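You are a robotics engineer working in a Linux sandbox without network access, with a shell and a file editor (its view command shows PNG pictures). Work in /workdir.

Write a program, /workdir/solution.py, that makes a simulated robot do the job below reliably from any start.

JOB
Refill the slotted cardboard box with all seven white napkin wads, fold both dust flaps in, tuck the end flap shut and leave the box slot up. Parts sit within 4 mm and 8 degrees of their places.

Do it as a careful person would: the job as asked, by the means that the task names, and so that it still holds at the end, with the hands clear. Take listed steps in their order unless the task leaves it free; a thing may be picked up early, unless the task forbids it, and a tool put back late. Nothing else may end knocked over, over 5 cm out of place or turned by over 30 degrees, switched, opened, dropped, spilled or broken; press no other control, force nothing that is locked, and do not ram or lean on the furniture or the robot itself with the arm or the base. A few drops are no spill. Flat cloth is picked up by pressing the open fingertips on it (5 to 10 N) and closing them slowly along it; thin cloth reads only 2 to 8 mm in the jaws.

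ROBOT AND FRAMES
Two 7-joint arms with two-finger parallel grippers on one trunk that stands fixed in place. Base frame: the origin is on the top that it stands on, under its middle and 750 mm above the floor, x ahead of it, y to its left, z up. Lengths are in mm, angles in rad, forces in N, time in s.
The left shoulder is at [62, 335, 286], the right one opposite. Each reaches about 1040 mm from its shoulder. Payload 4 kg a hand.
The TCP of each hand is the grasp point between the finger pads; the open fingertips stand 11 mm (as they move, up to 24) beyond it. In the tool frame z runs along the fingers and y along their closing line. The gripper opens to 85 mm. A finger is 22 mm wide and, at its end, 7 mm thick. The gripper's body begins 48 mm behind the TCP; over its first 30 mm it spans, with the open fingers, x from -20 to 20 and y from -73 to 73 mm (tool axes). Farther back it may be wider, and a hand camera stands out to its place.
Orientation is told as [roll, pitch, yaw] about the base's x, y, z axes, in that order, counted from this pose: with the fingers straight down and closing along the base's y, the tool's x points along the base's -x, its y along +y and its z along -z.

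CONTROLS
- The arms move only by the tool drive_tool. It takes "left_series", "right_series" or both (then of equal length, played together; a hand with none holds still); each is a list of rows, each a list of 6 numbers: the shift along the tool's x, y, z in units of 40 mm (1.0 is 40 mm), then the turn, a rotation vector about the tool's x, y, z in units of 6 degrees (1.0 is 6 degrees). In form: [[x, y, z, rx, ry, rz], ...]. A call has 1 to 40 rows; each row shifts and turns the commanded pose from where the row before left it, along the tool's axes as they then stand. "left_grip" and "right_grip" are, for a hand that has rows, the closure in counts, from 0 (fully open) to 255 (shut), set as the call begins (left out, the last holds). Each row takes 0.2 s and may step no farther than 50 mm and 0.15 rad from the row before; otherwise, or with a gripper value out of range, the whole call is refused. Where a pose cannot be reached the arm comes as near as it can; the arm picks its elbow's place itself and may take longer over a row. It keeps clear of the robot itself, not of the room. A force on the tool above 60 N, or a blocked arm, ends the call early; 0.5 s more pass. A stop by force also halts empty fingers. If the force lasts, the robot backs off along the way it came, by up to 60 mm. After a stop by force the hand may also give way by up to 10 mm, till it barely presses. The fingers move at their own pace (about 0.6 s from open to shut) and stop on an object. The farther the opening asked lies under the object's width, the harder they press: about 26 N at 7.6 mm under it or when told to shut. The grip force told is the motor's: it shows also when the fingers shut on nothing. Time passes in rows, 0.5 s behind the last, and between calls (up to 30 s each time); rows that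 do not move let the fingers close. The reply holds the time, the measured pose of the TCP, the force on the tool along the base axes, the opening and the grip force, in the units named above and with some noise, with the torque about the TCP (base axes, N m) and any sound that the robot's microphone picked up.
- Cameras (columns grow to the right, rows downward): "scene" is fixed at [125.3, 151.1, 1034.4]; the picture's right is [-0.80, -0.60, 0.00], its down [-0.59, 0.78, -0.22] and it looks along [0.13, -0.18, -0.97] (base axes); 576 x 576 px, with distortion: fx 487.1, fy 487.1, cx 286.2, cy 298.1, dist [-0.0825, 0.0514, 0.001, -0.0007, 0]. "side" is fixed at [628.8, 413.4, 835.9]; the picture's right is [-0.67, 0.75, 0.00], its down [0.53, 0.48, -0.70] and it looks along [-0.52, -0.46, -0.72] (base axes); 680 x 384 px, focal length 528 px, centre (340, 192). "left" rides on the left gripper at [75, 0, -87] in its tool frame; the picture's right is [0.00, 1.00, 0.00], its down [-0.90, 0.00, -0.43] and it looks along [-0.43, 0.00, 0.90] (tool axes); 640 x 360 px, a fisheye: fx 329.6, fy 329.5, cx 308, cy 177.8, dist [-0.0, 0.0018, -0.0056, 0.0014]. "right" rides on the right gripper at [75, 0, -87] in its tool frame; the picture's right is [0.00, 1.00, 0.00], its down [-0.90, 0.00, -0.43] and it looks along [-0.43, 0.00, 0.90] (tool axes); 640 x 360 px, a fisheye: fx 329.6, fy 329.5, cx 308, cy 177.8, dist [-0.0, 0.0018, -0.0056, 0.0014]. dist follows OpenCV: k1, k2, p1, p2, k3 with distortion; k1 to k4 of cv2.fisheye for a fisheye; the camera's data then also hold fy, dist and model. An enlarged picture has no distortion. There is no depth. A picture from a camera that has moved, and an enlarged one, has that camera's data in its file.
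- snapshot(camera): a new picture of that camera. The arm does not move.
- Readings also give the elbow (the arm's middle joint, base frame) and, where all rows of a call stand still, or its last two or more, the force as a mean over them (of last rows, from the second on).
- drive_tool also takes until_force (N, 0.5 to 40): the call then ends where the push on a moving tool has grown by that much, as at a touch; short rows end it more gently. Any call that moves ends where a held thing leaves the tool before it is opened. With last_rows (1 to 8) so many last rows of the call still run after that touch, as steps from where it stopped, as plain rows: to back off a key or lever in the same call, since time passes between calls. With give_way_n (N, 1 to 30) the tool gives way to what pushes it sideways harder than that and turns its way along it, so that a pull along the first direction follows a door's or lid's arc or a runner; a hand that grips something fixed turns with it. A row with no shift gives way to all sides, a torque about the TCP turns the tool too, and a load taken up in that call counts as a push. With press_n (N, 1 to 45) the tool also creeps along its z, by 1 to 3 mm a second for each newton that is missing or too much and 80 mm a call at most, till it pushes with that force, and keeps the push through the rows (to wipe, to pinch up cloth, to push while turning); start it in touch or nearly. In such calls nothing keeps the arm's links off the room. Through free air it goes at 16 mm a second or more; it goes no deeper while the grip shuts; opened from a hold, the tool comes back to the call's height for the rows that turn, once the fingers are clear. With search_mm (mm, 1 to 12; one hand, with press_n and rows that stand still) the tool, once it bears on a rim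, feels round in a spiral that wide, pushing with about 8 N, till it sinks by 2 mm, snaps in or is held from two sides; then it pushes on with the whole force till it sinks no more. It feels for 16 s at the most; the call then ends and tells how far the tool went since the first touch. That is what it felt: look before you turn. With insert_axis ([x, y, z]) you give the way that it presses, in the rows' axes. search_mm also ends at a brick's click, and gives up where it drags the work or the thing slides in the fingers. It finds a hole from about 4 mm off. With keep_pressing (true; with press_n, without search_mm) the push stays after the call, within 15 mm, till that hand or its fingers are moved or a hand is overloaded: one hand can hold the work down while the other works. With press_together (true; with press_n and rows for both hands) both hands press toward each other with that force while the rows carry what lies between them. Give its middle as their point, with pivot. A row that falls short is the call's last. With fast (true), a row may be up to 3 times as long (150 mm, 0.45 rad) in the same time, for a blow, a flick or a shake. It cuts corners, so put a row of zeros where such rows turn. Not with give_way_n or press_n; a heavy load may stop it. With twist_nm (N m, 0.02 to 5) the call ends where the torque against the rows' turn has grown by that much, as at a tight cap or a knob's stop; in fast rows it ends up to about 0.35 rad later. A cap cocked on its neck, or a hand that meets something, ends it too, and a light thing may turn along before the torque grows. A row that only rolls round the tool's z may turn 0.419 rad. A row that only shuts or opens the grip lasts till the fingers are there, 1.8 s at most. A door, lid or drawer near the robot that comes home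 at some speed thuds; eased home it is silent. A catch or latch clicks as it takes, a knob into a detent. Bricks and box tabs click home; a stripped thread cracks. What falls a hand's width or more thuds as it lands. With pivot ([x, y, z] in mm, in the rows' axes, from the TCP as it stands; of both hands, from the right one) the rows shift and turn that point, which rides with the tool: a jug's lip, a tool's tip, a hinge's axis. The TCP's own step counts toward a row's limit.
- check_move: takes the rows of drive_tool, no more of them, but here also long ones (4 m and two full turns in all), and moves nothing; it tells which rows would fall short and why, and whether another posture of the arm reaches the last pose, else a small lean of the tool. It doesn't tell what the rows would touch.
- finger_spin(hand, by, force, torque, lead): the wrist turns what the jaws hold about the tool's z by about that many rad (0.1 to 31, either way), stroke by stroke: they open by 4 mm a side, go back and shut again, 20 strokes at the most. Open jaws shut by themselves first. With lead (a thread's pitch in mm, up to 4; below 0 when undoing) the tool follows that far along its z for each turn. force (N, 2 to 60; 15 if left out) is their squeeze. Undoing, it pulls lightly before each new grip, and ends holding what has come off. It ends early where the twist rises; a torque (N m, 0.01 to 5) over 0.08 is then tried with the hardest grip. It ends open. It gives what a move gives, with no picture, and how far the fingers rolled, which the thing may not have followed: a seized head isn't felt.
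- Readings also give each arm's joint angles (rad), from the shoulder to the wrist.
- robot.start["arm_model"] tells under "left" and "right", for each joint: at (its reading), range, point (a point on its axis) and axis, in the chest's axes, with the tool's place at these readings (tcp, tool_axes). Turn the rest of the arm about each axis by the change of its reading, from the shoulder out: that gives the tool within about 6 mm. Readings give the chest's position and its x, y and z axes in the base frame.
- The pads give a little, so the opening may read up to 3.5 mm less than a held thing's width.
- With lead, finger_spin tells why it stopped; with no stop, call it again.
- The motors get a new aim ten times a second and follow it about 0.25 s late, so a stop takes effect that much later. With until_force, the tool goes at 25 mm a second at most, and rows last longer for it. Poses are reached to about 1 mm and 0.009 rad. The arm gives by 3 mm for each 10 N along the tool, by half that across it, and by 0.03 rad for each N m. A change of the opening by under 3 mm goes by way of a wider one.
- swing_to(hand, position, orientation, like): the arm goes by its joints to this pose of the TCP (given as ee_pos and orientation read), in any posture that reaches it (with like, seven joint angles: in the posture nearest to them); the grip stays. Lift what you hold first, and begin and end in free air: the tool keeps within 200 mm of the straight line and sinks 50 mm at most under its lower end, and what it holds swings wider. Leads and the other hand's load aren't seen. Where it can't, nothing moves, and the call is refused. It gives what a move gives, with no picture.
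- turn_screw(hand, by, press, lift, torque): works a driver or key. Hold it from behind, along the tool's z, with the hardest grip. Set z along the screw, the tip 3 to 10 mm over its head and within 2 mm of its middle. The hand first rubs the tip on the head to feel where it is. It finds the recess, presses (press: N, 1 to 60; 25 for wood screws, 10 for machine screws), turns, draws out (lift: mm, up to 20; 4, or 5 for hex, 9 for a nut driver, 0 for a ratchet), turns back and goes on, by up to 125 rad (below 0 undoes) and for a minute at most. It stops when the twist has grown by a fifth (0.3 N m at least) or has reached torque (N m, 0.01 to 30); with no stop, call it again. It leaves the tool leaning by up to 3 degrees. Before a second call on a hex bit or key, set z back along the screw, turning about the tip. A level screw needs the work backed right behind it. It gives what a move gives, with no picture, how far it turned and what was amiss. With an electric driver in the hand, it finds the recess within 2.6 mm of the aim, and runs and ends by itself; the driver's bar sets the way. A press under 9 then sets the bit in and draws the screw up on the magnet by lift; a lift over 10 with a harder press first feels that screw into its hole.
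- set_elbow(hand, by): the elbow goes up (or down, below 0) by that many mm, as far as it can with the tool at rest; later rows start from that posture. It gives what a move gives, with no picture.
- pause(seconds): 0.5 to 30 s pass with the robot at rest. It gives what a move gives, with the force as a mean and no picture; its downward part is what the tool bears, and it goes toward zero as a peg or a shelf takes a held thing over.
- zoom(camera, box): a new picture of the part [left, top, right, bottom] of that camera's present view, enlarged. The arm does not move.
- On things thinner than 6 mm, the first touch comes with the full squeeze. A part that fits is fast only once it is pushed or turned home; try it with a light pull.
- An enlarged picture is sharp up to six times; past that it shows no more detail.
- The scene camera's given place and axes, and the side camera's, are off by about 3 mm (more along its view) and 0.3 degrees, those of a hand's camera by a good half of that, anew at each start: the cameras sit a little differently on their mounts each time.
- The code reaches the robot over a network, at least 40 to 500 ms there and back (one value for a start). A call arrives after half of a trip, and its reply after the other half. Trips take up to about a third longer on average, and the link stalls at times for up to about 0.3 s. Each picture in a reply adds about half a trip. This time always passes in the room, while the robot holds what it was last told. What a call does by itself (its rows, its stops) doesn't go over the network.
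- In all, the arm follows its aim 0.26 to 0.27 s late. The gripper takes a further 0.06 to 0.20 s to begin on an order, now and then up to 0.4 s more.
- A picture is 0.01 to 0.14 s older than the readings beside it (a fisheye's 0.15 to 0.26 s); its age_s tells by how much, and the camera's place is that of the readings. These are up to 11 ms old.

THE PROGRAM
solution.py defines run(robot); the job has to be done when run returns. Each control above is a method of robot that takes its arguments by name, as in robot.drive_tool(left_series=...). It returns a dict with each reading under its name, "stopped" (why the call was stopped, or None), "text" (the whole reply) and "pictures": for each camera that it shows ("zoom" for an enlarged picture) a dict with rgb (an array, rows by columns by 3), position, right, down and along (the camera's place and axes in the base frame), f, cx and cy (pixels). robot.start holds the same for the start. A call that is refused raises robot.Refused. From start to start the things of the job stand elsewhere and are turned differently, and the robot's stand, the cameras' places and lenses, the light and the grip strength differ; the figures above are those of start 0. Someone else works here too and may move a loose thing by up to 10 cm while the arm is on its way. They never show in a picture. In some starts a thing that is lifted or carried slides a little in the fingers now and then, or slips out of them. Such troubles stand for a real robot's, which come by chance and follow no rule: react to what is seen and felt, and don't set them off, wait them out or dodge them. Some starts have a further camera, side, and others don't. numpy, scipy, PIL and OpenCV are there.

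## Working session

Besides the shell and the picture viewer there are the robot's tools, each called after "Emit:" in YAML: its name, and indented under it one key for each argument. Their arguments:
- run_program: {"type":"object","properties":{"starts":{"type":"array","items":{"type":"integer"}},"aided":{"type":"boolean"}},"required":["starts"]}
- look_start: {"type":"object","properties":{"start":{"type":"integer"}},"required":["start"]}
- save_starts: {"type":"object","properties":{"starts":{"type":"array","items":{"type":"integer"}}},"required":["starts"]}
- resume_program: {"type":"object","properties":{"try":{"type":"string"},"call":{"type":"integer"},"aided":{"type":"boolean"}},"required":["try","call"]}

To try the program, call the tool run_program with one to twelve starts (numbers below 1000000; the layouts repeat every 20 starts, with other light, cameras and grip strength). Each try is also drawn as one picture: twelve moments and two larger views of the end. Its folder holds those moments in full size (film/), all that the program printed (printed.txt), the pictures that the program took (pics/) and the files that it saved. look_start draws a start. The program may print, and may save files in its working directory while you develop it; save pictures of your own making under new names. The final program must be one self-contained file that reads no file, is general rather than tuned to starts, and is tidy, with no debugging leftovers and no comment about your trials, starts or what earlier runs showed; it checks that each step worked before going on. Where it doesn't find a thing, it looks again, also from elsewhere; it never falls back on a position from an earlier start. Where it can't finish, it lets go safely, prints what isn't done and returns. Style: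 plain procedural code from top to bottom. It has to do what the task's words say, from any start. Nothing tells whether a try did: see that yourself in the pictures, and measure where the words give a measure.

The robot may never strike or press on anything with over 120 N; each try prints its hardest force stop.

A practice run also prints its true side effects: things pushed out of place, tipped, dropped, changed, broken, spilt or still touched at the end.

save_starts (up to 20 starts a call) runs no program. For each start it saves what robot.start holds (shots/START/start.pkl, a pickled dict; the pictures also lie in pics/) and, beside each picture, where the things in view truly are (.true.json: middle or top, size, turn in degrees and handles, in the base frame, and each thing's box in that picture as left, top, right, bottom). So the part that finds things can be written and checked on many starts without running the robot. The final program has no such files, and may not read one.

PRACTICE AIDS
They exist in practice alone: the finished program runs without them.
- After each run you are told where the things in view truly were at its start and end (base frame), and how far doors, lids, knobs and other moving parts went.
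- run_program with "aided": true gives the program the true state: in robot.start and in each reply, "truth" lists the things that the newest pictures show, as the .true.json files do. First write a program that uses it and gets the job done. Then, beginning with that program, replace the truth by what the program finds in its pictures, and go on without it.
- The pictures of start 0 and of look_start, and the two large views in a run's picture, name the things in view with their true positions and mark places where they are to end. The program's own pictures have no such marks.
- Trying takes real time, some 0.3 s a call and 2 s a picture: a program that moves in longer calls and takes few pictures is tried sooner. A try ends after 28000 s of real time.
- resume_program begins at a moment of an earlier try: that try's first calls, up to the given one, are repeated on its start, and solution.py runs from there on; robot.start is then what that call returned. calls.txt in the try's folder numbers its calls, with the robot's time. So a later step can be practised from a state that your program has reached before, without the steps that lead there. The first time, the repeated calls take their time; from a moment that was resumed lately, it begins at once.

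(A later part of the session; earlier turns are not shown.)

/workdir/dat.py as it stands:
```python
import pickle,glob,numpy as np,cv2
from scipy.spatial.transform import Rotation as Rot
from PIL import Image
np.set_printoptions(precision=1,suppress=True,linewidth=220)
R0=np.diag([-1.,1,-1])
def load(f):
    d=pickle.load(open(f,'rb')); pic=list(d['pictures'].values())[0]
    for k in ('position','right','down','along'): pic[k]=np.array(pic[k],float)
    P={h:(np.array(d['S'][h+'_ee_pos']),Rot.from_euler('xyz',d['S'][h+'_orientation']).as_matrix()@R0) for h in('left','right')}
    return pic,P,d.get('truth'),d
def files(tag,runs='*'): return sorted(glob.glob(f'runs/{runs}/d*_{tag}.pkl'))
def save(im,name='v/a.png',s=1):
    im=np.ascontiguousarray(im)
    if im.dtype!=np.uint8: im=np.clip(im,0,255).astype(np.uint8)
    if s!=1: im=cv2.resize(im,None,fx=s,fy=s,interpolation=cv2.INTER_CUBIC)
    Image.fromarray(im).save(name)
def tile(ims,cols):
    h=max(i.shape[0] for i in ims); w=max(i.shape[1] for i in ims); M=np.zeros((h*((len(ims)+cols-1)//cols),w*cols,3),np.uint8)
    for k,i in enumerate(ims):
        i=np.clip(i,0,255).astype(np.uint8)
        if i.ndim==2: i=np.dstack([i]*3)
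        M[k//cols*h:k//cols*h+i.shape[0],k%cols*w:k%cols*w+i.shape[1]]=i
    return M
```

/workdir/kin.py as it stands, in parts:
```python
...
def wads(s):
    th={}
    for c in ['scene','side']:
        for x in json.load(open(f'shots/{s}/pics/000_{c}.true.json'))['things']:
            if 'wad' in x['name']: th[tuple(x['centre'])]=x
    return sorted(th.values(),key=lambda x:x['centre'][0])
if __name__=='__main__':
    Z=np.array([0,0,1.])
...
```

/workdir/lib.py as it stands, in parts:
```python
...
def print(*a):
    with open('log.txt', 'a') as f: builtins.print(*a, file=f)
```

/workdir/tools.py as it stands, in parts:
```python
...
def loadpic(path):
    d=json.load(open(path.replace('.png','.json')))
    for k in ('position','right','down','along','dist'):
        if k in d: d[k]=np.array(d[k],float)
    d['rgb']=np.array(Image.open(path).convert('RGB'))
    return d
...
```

View /workdir/v/a.png

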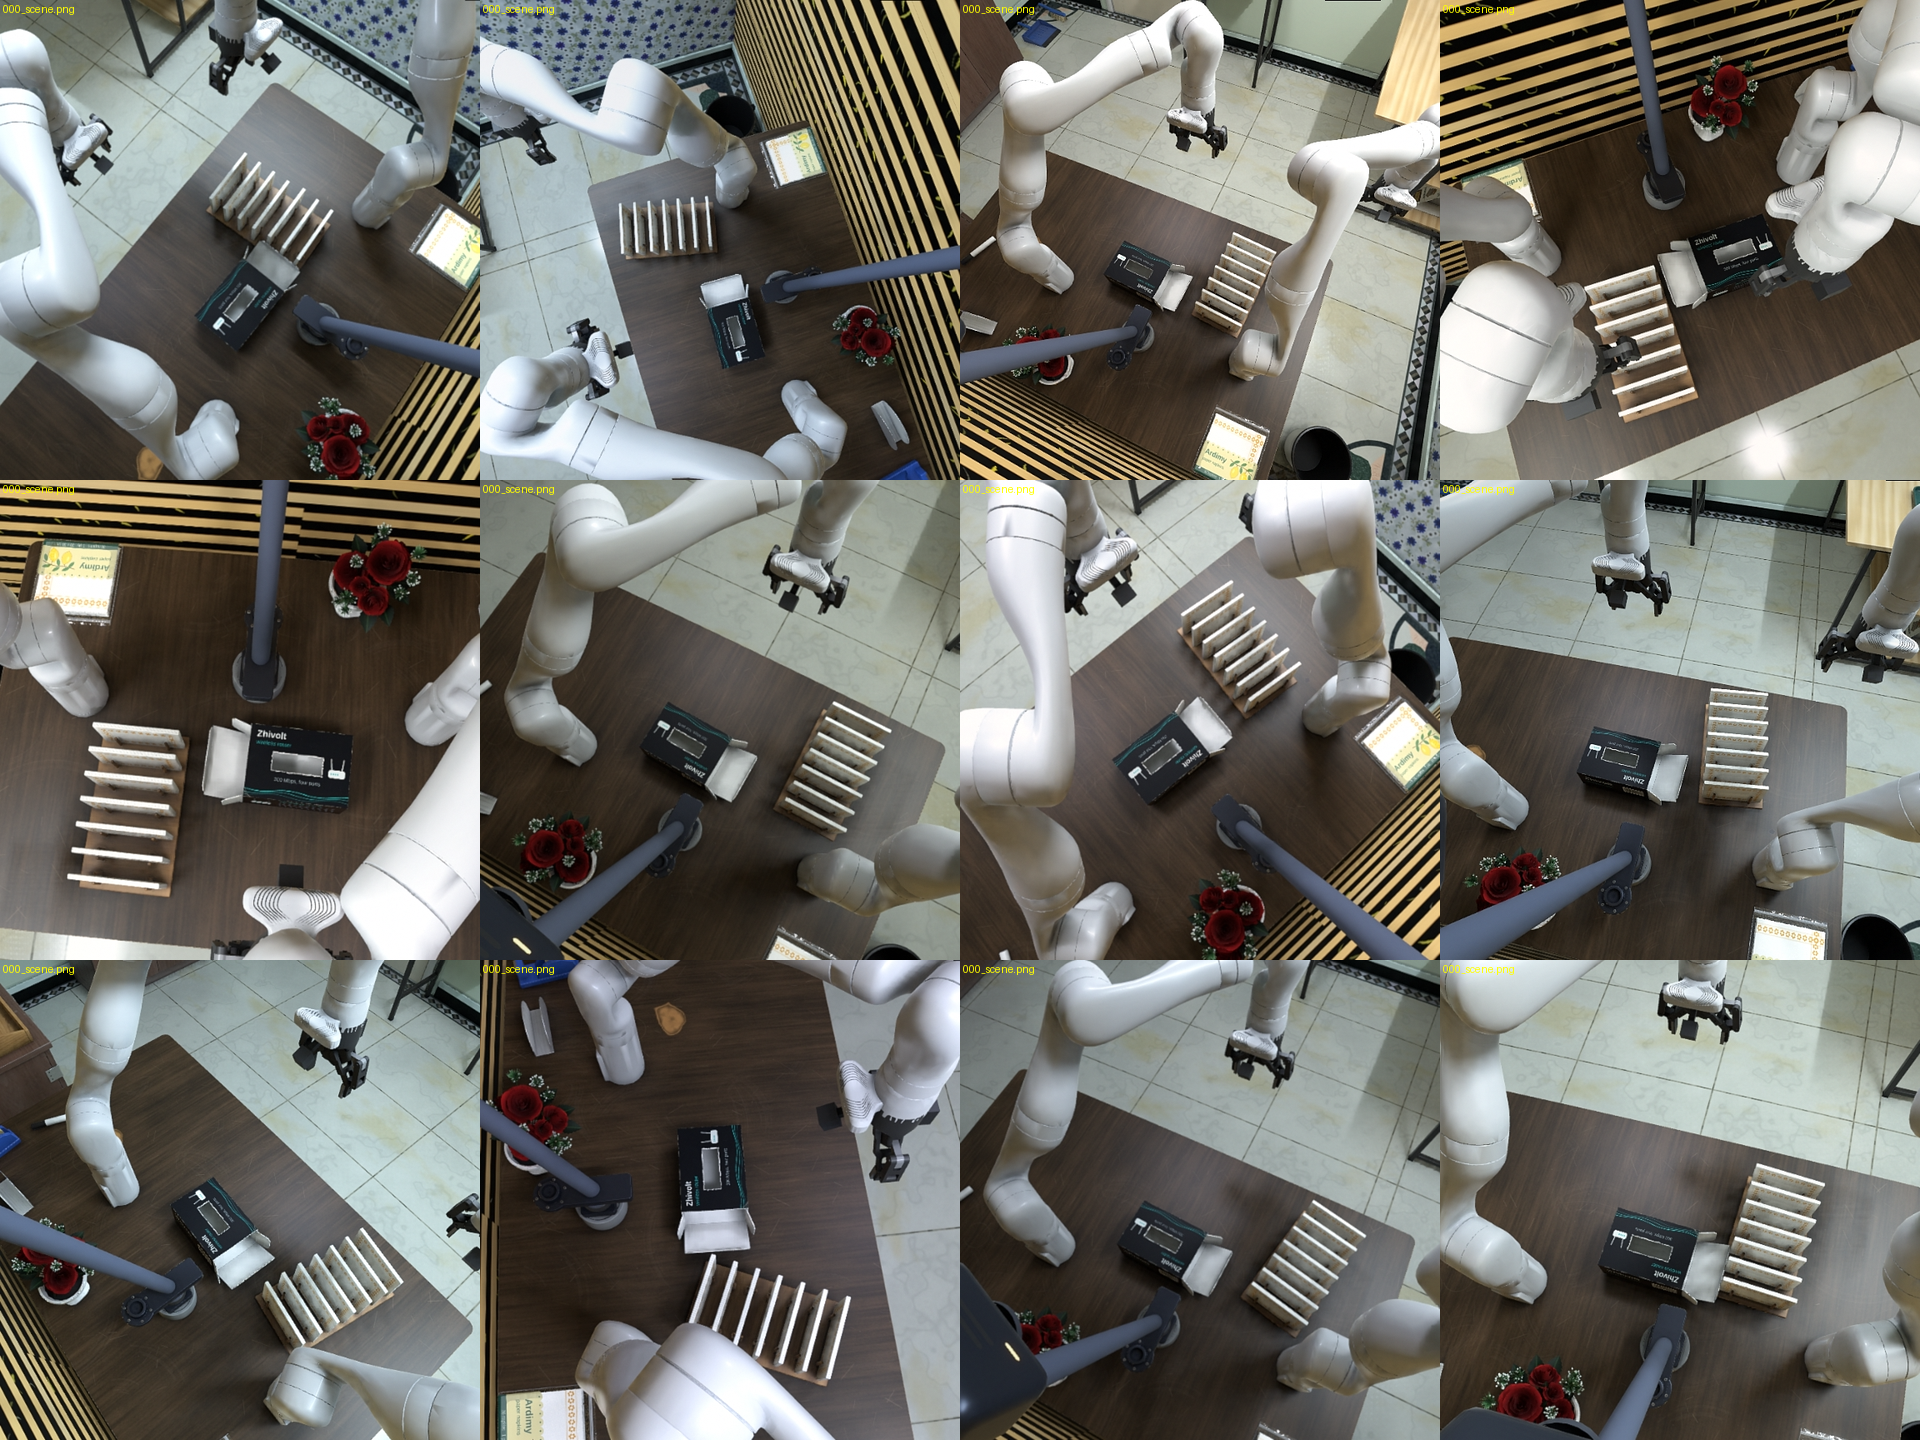

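```bash
cd /workdir && python3 -c "
from dat import *
ims=[]
for tag in ['boxhigh','boxlow','boxgrip','boxwork','boxfull']:
    for f in files(tag,'013*'):
        pic,P,T,d=load(f); ims.append(pic['rgb'])
save(tile(ims,3))
pic,P,T,d=load(files('boxhigh','013*')[0])
for t in T: print(t)
print({k:v for k,v in pic.items() if k!='rgb'})
"
```

```text
{'name': 'slotted cardboard box', 'centre': [180.0, 81.0, 41.0], 'size': [178.0, 128.0, 82.0], 'yaw': 88.0, 'tilt': 0, 'foot_top_z': [0.0, 82.0]}
{'name': 'white napkin wad', 'centre': [388.0, -145.0, 61.0], 'size': [148.0, 106.0, 8.0], 'yaw': 92.0, 'tilt': 90, 'foot_top_z': [8.0, 114.0]}
{'name': 'white napkin wad', 'centre': [346.0, -147.0, 61.0], 'size': [148.0, 106.0, 8.0], 'yaw': 92.0, 'tilt': 90, 'foot_top_z': [8.0, 114.0]}
{'name': 'white napkin wad', 'centre': [304.0, -148.0, 61.0], 'size': [148.0, 106.0, 8.0], 'yaw': 92.0, 'tilt': 90, 'foot_top_z': [8.0, 114.0]}
{'name': 'white napkin wad', 'centre': [262.0, -149.0, 61.0], 'size': [148.0, 106.0, 8.0], 'yaw': 92.0, 'tilt': 90, 'foot_top_z': [8.0, 114.0]}
{'name': 'white napkin wad', 'centre': [220.0, -156.0, 61.0], 'size': [148.0, 106.0, 8.0], 'yaw': 91.0, 'tilt': 90, 'foot_top_z': [8.0, 114.0]}
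{'name': 'white napkin wad', 'centre': [178.0, -153.0, 61.0], 'size': [148.0, 106.0, 8.0], 'yaw': 92.0, 'tilt': 90, 'foot_top_z': [8.0, 114.0]}
{'name': 'white napkin wad', 'centre': [136.0, -152.0, 61.0], 'size': [148.0, 106.0, 8.0], 'yaw': 92.0, 'tilt': 90, 'foot_top_z': [8.0, 114.0]}
{'name': 'front dust flap', 'centre': [244.0, -27.0, 39.0], 'handles': [[249.0, -42.0, 41.0]], 'moves': 'turns', 'axis': [0.0, 0.0, 1.0], 'pivot': [239.0, -10.0, 41.0], 'now': 111.6, 'shut_open': [0.0, 120.0]}
{'name': 'rear dust flap', 'centre': [109.0, -22.0, 39.0], 'handles': [[102.0, -37.0, 41.0]], 'moves': 'turns', 'axis': [0.0, 0.0, -1.0], 'pivot': [115.0, -5.0, 41.0], 'now': 111.7, 'shut_open': [0.0, 120.0]}
{'name': 'box end flap', 'centre': [176.0, -43.0, 21.0], 'handles': [[175.0, -75.0, 39.0]], 'moves': 'turns', 'axis': [1.0, -0.03, 0.0], 'pivot': [177.0, -9.0, 2.0], 'now': 60.5, 'shut_open': [0.0, 90.0]}
{'name': 'tuck tab', 'centre': [175.0, -77.0, 47.0], 'moves': 'turns', 'axis': [1.0, -0.03, 0.0], 'pivot': [175.0, -75.0, 40.0], 'now': 41.9, 'shut_open': [0.0, 80.0]}
{'name': 'wooden peg rack', 'centre': [262.0, -149.0, 28.0], 'size': [162.0, 290.0, 56.0], 'yaw': 92.0, 'tilt': 0, 'foot_top_z': [0.0, 56.0]}
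{'name': 'artificial rose bunch', 'centre': [-157.0, 195.0, 129.0], 'size': [152.0, 176.0, 200.0], 'yaw': 90.0, 'tilt': 2, 'foot_top_z': [25.0, 233.0]}
{'name': 'flower pot', 'centre': [-178.0, 172.0, 40.0], 'size': [110.0, 110.0, 80.0], 'yaw': 102.0, 'tilt': 0, 'foot_top_z': [0.0, 80.0]}
{'position': array([136.9, 148.6, 298. ]), 'right': array([0., 1., 0.]), 'down': array([ 0.9, -0. ,  0.4]), 'along': array([ 0.4, -0. , -0.9]), 'f': 329.6, 'cx': 308.0, 'cy': 177.8, 'fy': 329.5, 'dist': array([-0.,  0., -0.,  0.]), 'model': 'fisheye', 'age_s': 0.247}
```

View /workdir/v/a.png

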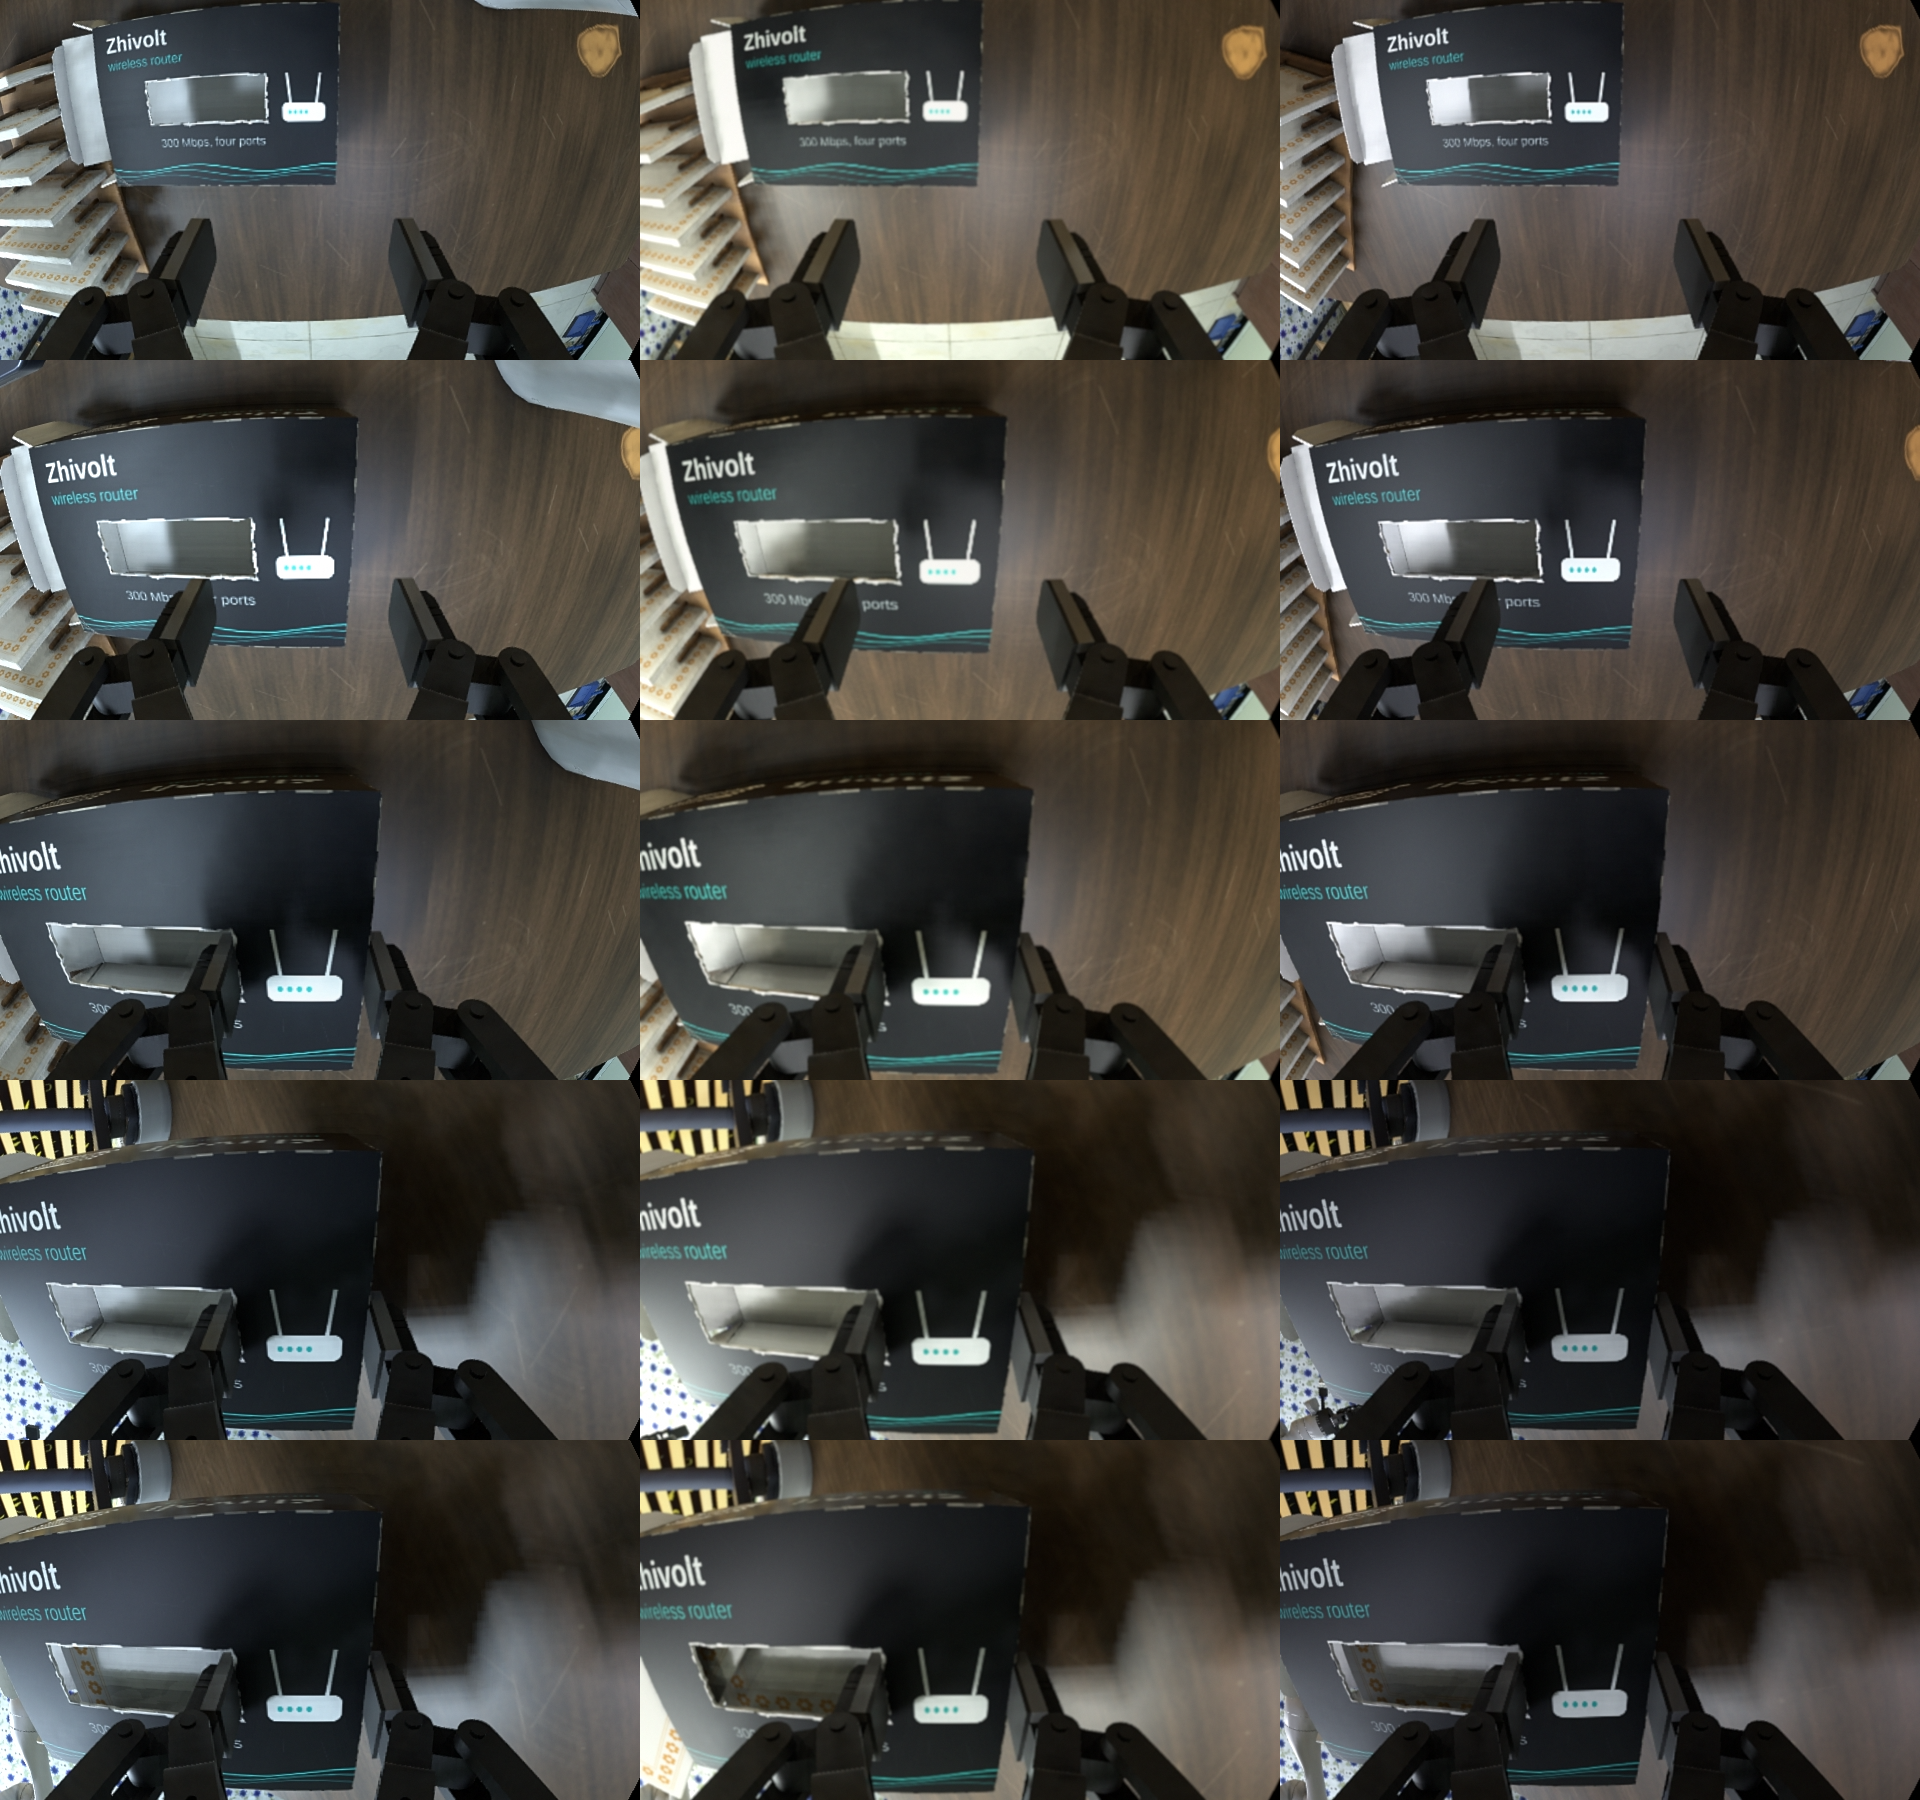

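```bash
cd /workdir && python3 -c "
from dat import *
ims=[]
for tag in ['hover2','lift2','front2','front6','lift6']:
    for f in files(tag,'013*'):
        pic,P,T,d=load(f); ims.append(pic['rgb'])
save(tile(ims,3))
"; cat runs/013_start3/log.txt | grep -E "lift|front" | cut -c1-170; head -20 runs/013_start3/calls.txt; ls runs/013_start3/pics | head
```

```text
  LOOK lift0 t=36 box [283.0, 227.0, 104.0] yaw 53.0 tilt 50 inhand [  0. -65.  49.] wad [22. -0. 68.] 87.0 90 {'fr': 110.3, 're': 110.3, 'bo': 62.2, 'tu': 44.9}
  LOOK front0 t=42 box [283.0, 227.0, 104.0] yaw 53.0 tilt 50 inhand [  0. -65.  49.] wad [22. -0. 68.] -127.0 60 {'tu': 44.9, 'bo': 62.3, 'fr': 110.2, 're': 110.2}
  LOOK lift1 t=64 box [283.0, 227.0, 104.0] yaw 53.0 tilt 50 inhand [  0. -65.  49.] wad [24. -0. 69.] 87.0 90 {'fr': 109.7, 're': 109.7, 'bo': 62.8, 'tu': 44.9}
  LOOK front1 t=70 box [283.0, 227.0, 104.0] yaw 53.0 tilt 50 inhand [  0. -65.  49.] wad [25. -0. 68.] -127.0 60 {'tu': 44.9, 'bo': 62.9, 'fr': 109.6, 're': 109.6}
  LOOK lift2 t=93 box [283.0, 227.0, 104.0] yaw 53.0 tilt 50 inhand [  0. -65.  49.] wad [23.  0. 68.] 87.0 90 {'fr': 109.2, 're': 109.2, 'bo': 63.2, 'tu': 44.9}
  LOOK front2 t=99 box [283.0, 227.0, 104.0] yaw 53.0 tilt 50 inhand [  0. -65.  49.] wad [22. -1. 68.] -127.0 60 {'tu': 44.9, 'bo': 63.3, 'fr': 109.1, 're': 109.1}
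  LOOK lift3 t=122 box [283.0, 227.0, 104.0] yaw 53.0 tilt 50 inhand [  0. -66.  49.] wad [24. -1. 68.] 87.0 90 {'fr': 108.7, 're': 108.7, 'bo': 63.7, 'tu': 44.9}
  LOOK front3 t=128 box [283.0, 227.0, 104.0] yaw 53.0 tilt 50 inhand [  0. -66.  49.] wad [24. -0. 68.] -126.0 60 {'tu': 44.9, 'bo': 63.8, 'fr': 108.6, 're': 108.6}
  LOOK lift4 t=150 box [283.0, 227.0, 104.0] yaw 53.0 tilt 50 inhand [  0. -66.  49.] wad [ 3.  0. 84.] 87.0 90 {'fr': 108.2, 're': 108.2, 'bo': 64.1, 'tu': 44.9}
  LOOK front4 t=156 box [283.0, 227.0, 104.0] yaw 53.0 tilt 50 inhand [  0. -66.  49.] wad [ 2.  0. 84.] -110.0 60 {'tu': 44.9, 'bo': 64.2, 'fr': 108.1, 're': 108.1}
  LOOK lift5 t=179 box [283.0, 225.0, 100.0] yaw 52.0 tilt 48 inhand [ -1. -64.  52.] wad [22. -1. 70.] 88.0 90 {'fr': 108.1, 're': 108.1, 'bo': 64.3, 'tu': 44.9}
  LOOK front5 t=186 box [283.0, 225.0, 100.0] yaw 52.0 tilt 48 inhand [ -1. -64.  52.] wad [22.  0. 70.] -123.0 60 {'tu': 44.9, 'bo': 64.3, 'fr': 108.1, 're': 108.1}
  LOOK lift6 t=209 box [283.0, 228.0, 105.0] yaw 52.0 tilt 51 inhand [  1. -66.  47.] wad [23.  0. 67.] 88.0 90 {'fr': 107.7, 're': 107.7, 'bo': 64.6, 'tu': 44.9}
  LOOK front6 t=216 box [283.0, 228.0, 105.0] yaw 52.0 tilt 51 inhand [  1. -66.  47.] wad [22.  0. 67.] -127.0 60 {'tu': 44.9, 'bo': 64.6, 'fr': 107.6, 're': 107.6}
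1 2.6 s drive_tool
2 2.7 s snapshot
3 4.7 s drive_tool
4 4.8 s snapshot
5 6.8 s drive_tool
6 8.6 s drive_tool
7 8.7 s snapshot
8 14.3 s drive_tool
9 14.6 s snapshot
10 20.9 s swing_to
11 26.5 s swing_to
12 26.6 s snapshot
13 29.0 s drive_tool
14 29.1 s snapshot
15 31.7 s drive_tool
16 33.3 s drive_tool
17 35.9 s drive_tool
18 36.0 s snapshot
19 41.8 s drive_tool
20 41.9 s snapshot
000_left.json
000_left.png
000_right.json
000_right.png
000_scene.json
000_scene.png
000_side.json
000_side.png
002_left.json
002_left.png
```

View /workdir/v/a.png

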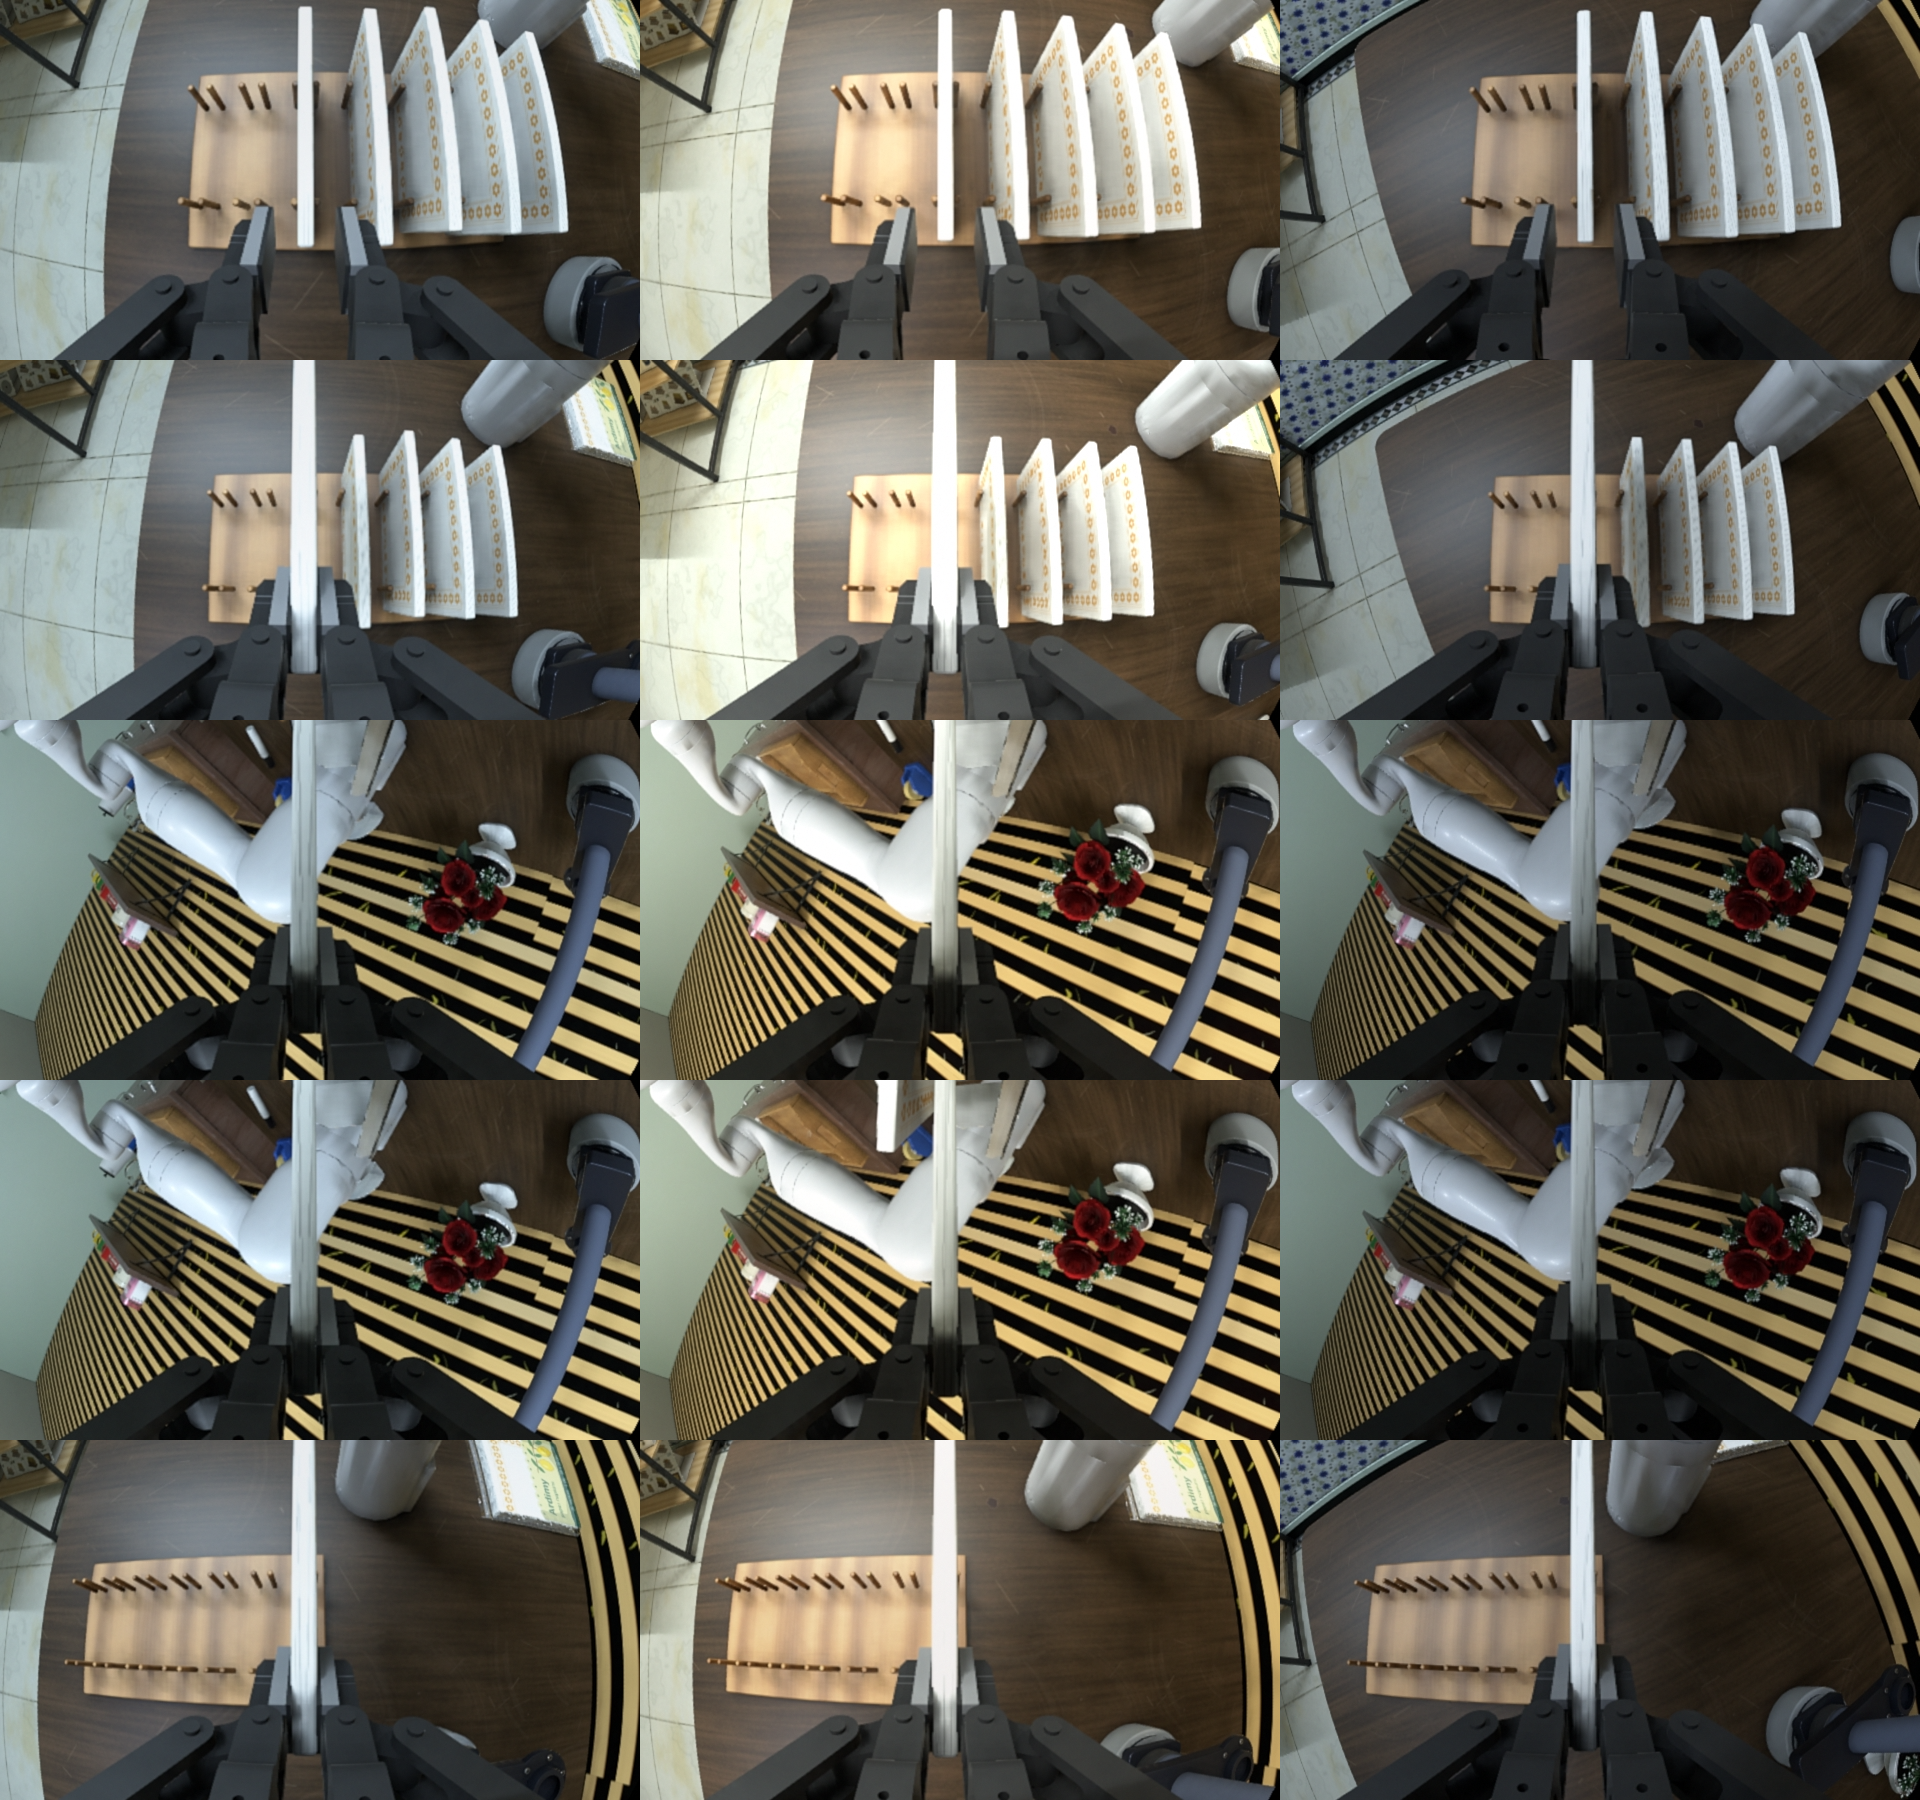

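```bash
cd /workdir && cat > vis.py <<'EOF'
import numpy as np, cv2
from scipy.optimize import least_squares, minimize
from scipy.spatial.transform import Rotation
X, Y, Z = np.eye(3)
BOX_L, BOX_W, BOX_H = 178.0, 128.0, 82.0
SLOT_FROM, SLOT_TO, SLOT_HALF = -46.0, 41.0, 16.0
WAD_L, WAD_W, WAD_T = 148.0, 106.0, 8.0
WAD_TOP = 114.0

def unit(v):
    return np.array(v, float) / np.linalg.norm(v)

def heading(deg):
    return np.array([np.cos(np.radians(deg)), np.sin(np.radians(deg)), 0.0])

def pixels(pic, points):
    d = np.asarray(points, float) - pic['position']
    x, y, z = d @ pic['right'], d @ pic['down'], d @ pic['along']
    if pic.get('model') == 'fisheye':
        r = np.hypot(x, y) + 1e-9
        t = np.arctan2(r, z)
        gain = t * np.polyval([*pic['dist'][::-1], 1], t * t) / r
        u, v = x * gain, y * gain
    else:
        u, v = x / np.maximum(z, 1), y / np.maximum(z, 1)
        if 'dist' in pic:
            k1, k2, p1, p2, k3 = pic['dist']
            s = u * u + v * v
            gain = 1 + k1 * s + k2 * s ** 2 + k3 * s ** 3
            u, v = u * gain + 2 * p1 * u * v + p2 * (s + 2 * u * u), v * gain + p1 * (s + 2 * v * v) + 2 * p2 * u * v
    return np.stack([pic['cx'] + pic['f'] * u, pic['cy'] + pic.get('fy', pic['f']) * v], -1)

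def sample(pic, image, points):
    uv = np.clip(pixels(pic, points), -9, 9999).astype('f4')
    return cv2.remap(image, uv[..., 0], uv[..., 1], cv2.INTER_LINEAR, borderValue=(np.nan,) * 4)

def plane(origin, along, across, us, vs):
    return origin + np.asarray(us, float)[:, None, None] * along + np.asarray(vs, float)[None, :, None] * across

def span(lo, hi, step):
    return np.arange(lo, hi + step / 2, step)

def shade(pic, channel, blur=0.7):
    return cv2.GaussianBlur(np.log(pic['rgb'][..., channel].astype('f4') + 25), (0, 0), blur)

def spot_box(pic, middle=(260, 50), reach=330):
    step = 3.0
    l, w = np.meshgrid(span(-111, 99, step), span(-75, 75, step), indexing='ij')
    model = np.full(l.shape, 0.3, 'f4')
    model[(abs(l) < BOX_L / 2) & (abs(w) < BOX_W / 2)] = 0
    model[(l > SLOT_FROM) & (l < SLOT_TO) & (abs(w) < SLOT_HALF)] = 0.7
    model[(l < -BOX_L / 2) & (abs(w) < 55)] = 1
    image = shade(pic, 0)
    best = (-1, None, None)
    grid = span(-reach, reach, step)
    for yaw in span(40, 140, 5):
        along, across = heading(yaw), heading(yaw - 90)
        points = plane(np.array([*middle, BOX_H]), along, across, grid, grid)
        view = sample(pic, image, points)
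        view = np.nan_to_num(view, nan=np.nanmedian(image))
        score = cv2.matchTemplate(view - view.mean(), model, cv2.TM_CCOEFF_NORMED)
        i, j = np.unravel_index(score.argmax(), score.shape)
        if score[i, j] > best[0]:
            best = (float(score[i, j]), points[i, j] - l[0, 0] * along - w[0, 0] * across, yaw)
    return best
EOF
cat > t3.py <<'EOF'
from dat import *; from vis import *; import json,time,os
from tools import loadpic
def things(p): return json.load(open(p.replace('.png','.true.json')))['things']
def boxt(T): 
    b=[t for t in T if 'slotted' in t['name']]; return b[0] if b else None
if __name__=='__main__':
  for s in range(20):
    b=boxt(things(f'shots/{s}/pics/000_scene.png')); out=f'{s:2d} '
    for c in ('scene','side','left'):
        p=f'shots/{s}/pics/000_{c}.png'
        if not os.path.exists(p): out+=' | '+' '*30; continue
        t=time.time(); sc,C,yaw=spot_box(loadpic(p))
        out+=' | %s %.2f %s %4.0f'%(c,sc,(C-b['centre'])[:2].round(0),yaw-b['yaw'])
    print(out,'%.2f'%(time.time()-t),b['centre'],b['yaw'])
  for f in files('box[hl]*','01[23]*'):
    pic,P,T,d=load(f); b=boxt(T); sc,C,yaw=spot_box(pic); print(f,'%.2f'%sc,(C-b['centre'])[:2],yaw-b['yaw'])
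EOF
python3 t3.py
```

```text
 0  | scene 0.67 [-8. -2.]   -3 | side 0.72 [-5.  0.]   -3 | left 0.32 [ 250. -278.]  -13 0.09 [180.0, 81.0, 41.0] 88.0
 1  | scene 0.76 [-1.  3.]    2 | side 0.73 [-1.  7.]   -3 | left 0.36 [ 235. -117.]   52 0.10 [180.0, 80.0, 41.0] 88.0
 2  | scene 0.61 [-1.  3.]    2 | side 0.69 [-4. -3.]    2 | left 0.35 [232. 160.]   52 0.10 [180.0, 80.0, 41.0] 88.0
 3  | scene 0.79 [-9.  0.]    2 | side 0.71 [-6. 12.]    2 | left 0.47 [108. 180.]   42 0.09 [230.0, 80.0, 41.0] 88.0
 4  | scene 0.77 [-1.  3.]    2 | side 0.79 [-1.  0.]    2 | left 0.35 [234. 111.]   52 0.09 [180.0, 80.0, 41.0] 88.0
 5  | scene 0.64 [-2.  1.]   -3 | side 0.62 [-7.  6.]    2 | left 0.36 [ 237. -123.]   52 0.08 [180.0, 80.0, 41.0] 88.0
 6  | scene 0.67 [ 1. -5.]   -3 | side 0.68 [-1.  8.]   -3 | left 0.42 [134. 256.]  -48 0.09 [230.0, 30.0, 41.0] 88.0
 7  | scene 0.57 [3. 5.]   -3 | side 0.72 [-6.  0.]    2 | left 0.39 [192. -55.]   42 0.12 [230.0, 80.0, 41.0] 88.0
 8  | scene 0.69 [5. 9.]    2 | side 0.72 [-7.  0.]    2 | left 0.35 [227. -83.]   52 0.09 [180.0, 80.0, 41.0] 88.0
 9  | scene 0.79 [-4.  8.]   -3 | side 0.71 [-8.  2.]   -3 | left 0.43 [128. 263.]  -48 0.09 [230.0, 30.0, 41.0] 88.0
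10  | scene 0.61 [-4.  4.]   -3 | side 0.70 [-1.  0.]    2 | left 0.36 [335. -33.]   17 0.09 [180.0, 80.0, 41.0] 88.0
11  | scene 0.63 [8. 2.]   -3 | side 0.76 [-1.  3.]   -3 | left 0.31 [329.  21.]   22 0.09 [180.0, 81.0, 41.0] 88.0
12  | scene 0.82 [-3.  2.]    2 | side 0.70 [-5.  2.]   -3 | left 0.31 [ 184. -111.]   -3 0.09 [230.0, 30.0, 41.0] 88.0
13  | scene 0.80 [-1. -6.]    2 | side 0.68 [-10.  -3.]    2 | left 0.36 [230. -42.]   52 0.08 [180.0, 80.0, 41.0] 88.0
14  | scene 0.63 [-4.  8.]   -3 | side 0.69 [-12.   5.]    2 | left 0.48 [190. -77.]   12 0.08 [230.0, 30.0, 41.0] 88.0
15  | scene 0.79 [-5.  1.]   -3 | side 0.69 [-4. 13.]   -3 | left 0.36 [ 207. -187.]   52 0.09 [180.0, 80.0, 41.0] 88.0
16  | scene 0.78 [-2. -5.]   -3 | side 0.75 [-10.   0.]    2 | left 0.35 [231. 117.]   52 0.08 [180.0, 80.0, 41.0] 88.0
17  | scene 0.74 [-4. -6.]    2 | side 0.70 [-13.   3.]    2 | left 0.34 [332. -21.]   22 0.09 [180.0, 80.0, 41.0] 88.0
18  | scene 0.73 [ 4. -2.]   -3 | side 0.64 [-1. -6.]    2 | left 0.37 [337. -51.]   17 0.09 [180.0, 80.0, 41.0] 88.0
19  | scene 0.82 [-2. -1.]   -3 | side 0.71 [-5.  2.]   -3 | left 0.33 [316. -20.]   22 0.08 [230.0, 30.0, 41.0] 88.0
runs/013_start0/d001_boxhigh.pkl 0.64 [-4.8 -2.5] -3.0
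runs/013_start0/d002_boxlow.pkl 0.60 [ 271.5 -203.2] -48.0
runs/013_start3/d001_boxhigh.pkl 0.74 [-3.8 -3. ] -3.0
runs/013_start3/d002_boxlow.pkl 0.64 [ 253.7 -175.2] -48.0
runs/013_start9/d001_boxhigh.pkl 0.68 [-3. -1.] 2.0
runs/013_start9/d002_boxlow.pkl 0.54 [-15.  -1.] 2.0
```

```bash
cd /workdir && python3 -c "
from dat import *; from vis import *; from t3 import boxt
ims=[]
for tag in ['boxhigh','boxlow','boxgrip']:
  for f in files(tag,'013*'):
    pic,P,T,d=load(f); b=boxt(T); C=np.array([*b['centre'][:2],82]); 
    pts=plane(C,heading(b['yaw']-90),heading(b['yaw']),span(-75,75,1/3),span(-105,105,1/3))
    im=np.nan_to_num(sample(pic,pic['rgb'].astype('f4'),pts)); im=(255*(im/255)**.6).astype(np.uint8).copy()
    q=lambda l,w:(int((l+105)*3),int((w+75)*3))
    for l,w in [(-89,-64),(-89,64),(89,64),(89,-64),(-46,16),(-46,-16),(41,16),(41,-16),(-89,0),(89,0)]: cv2.drawMarker(im,q(l,w),(255,0,0),0,14)
    ims.append(im)
save(tile(ims,3))
"
```

```text
(no output)
```

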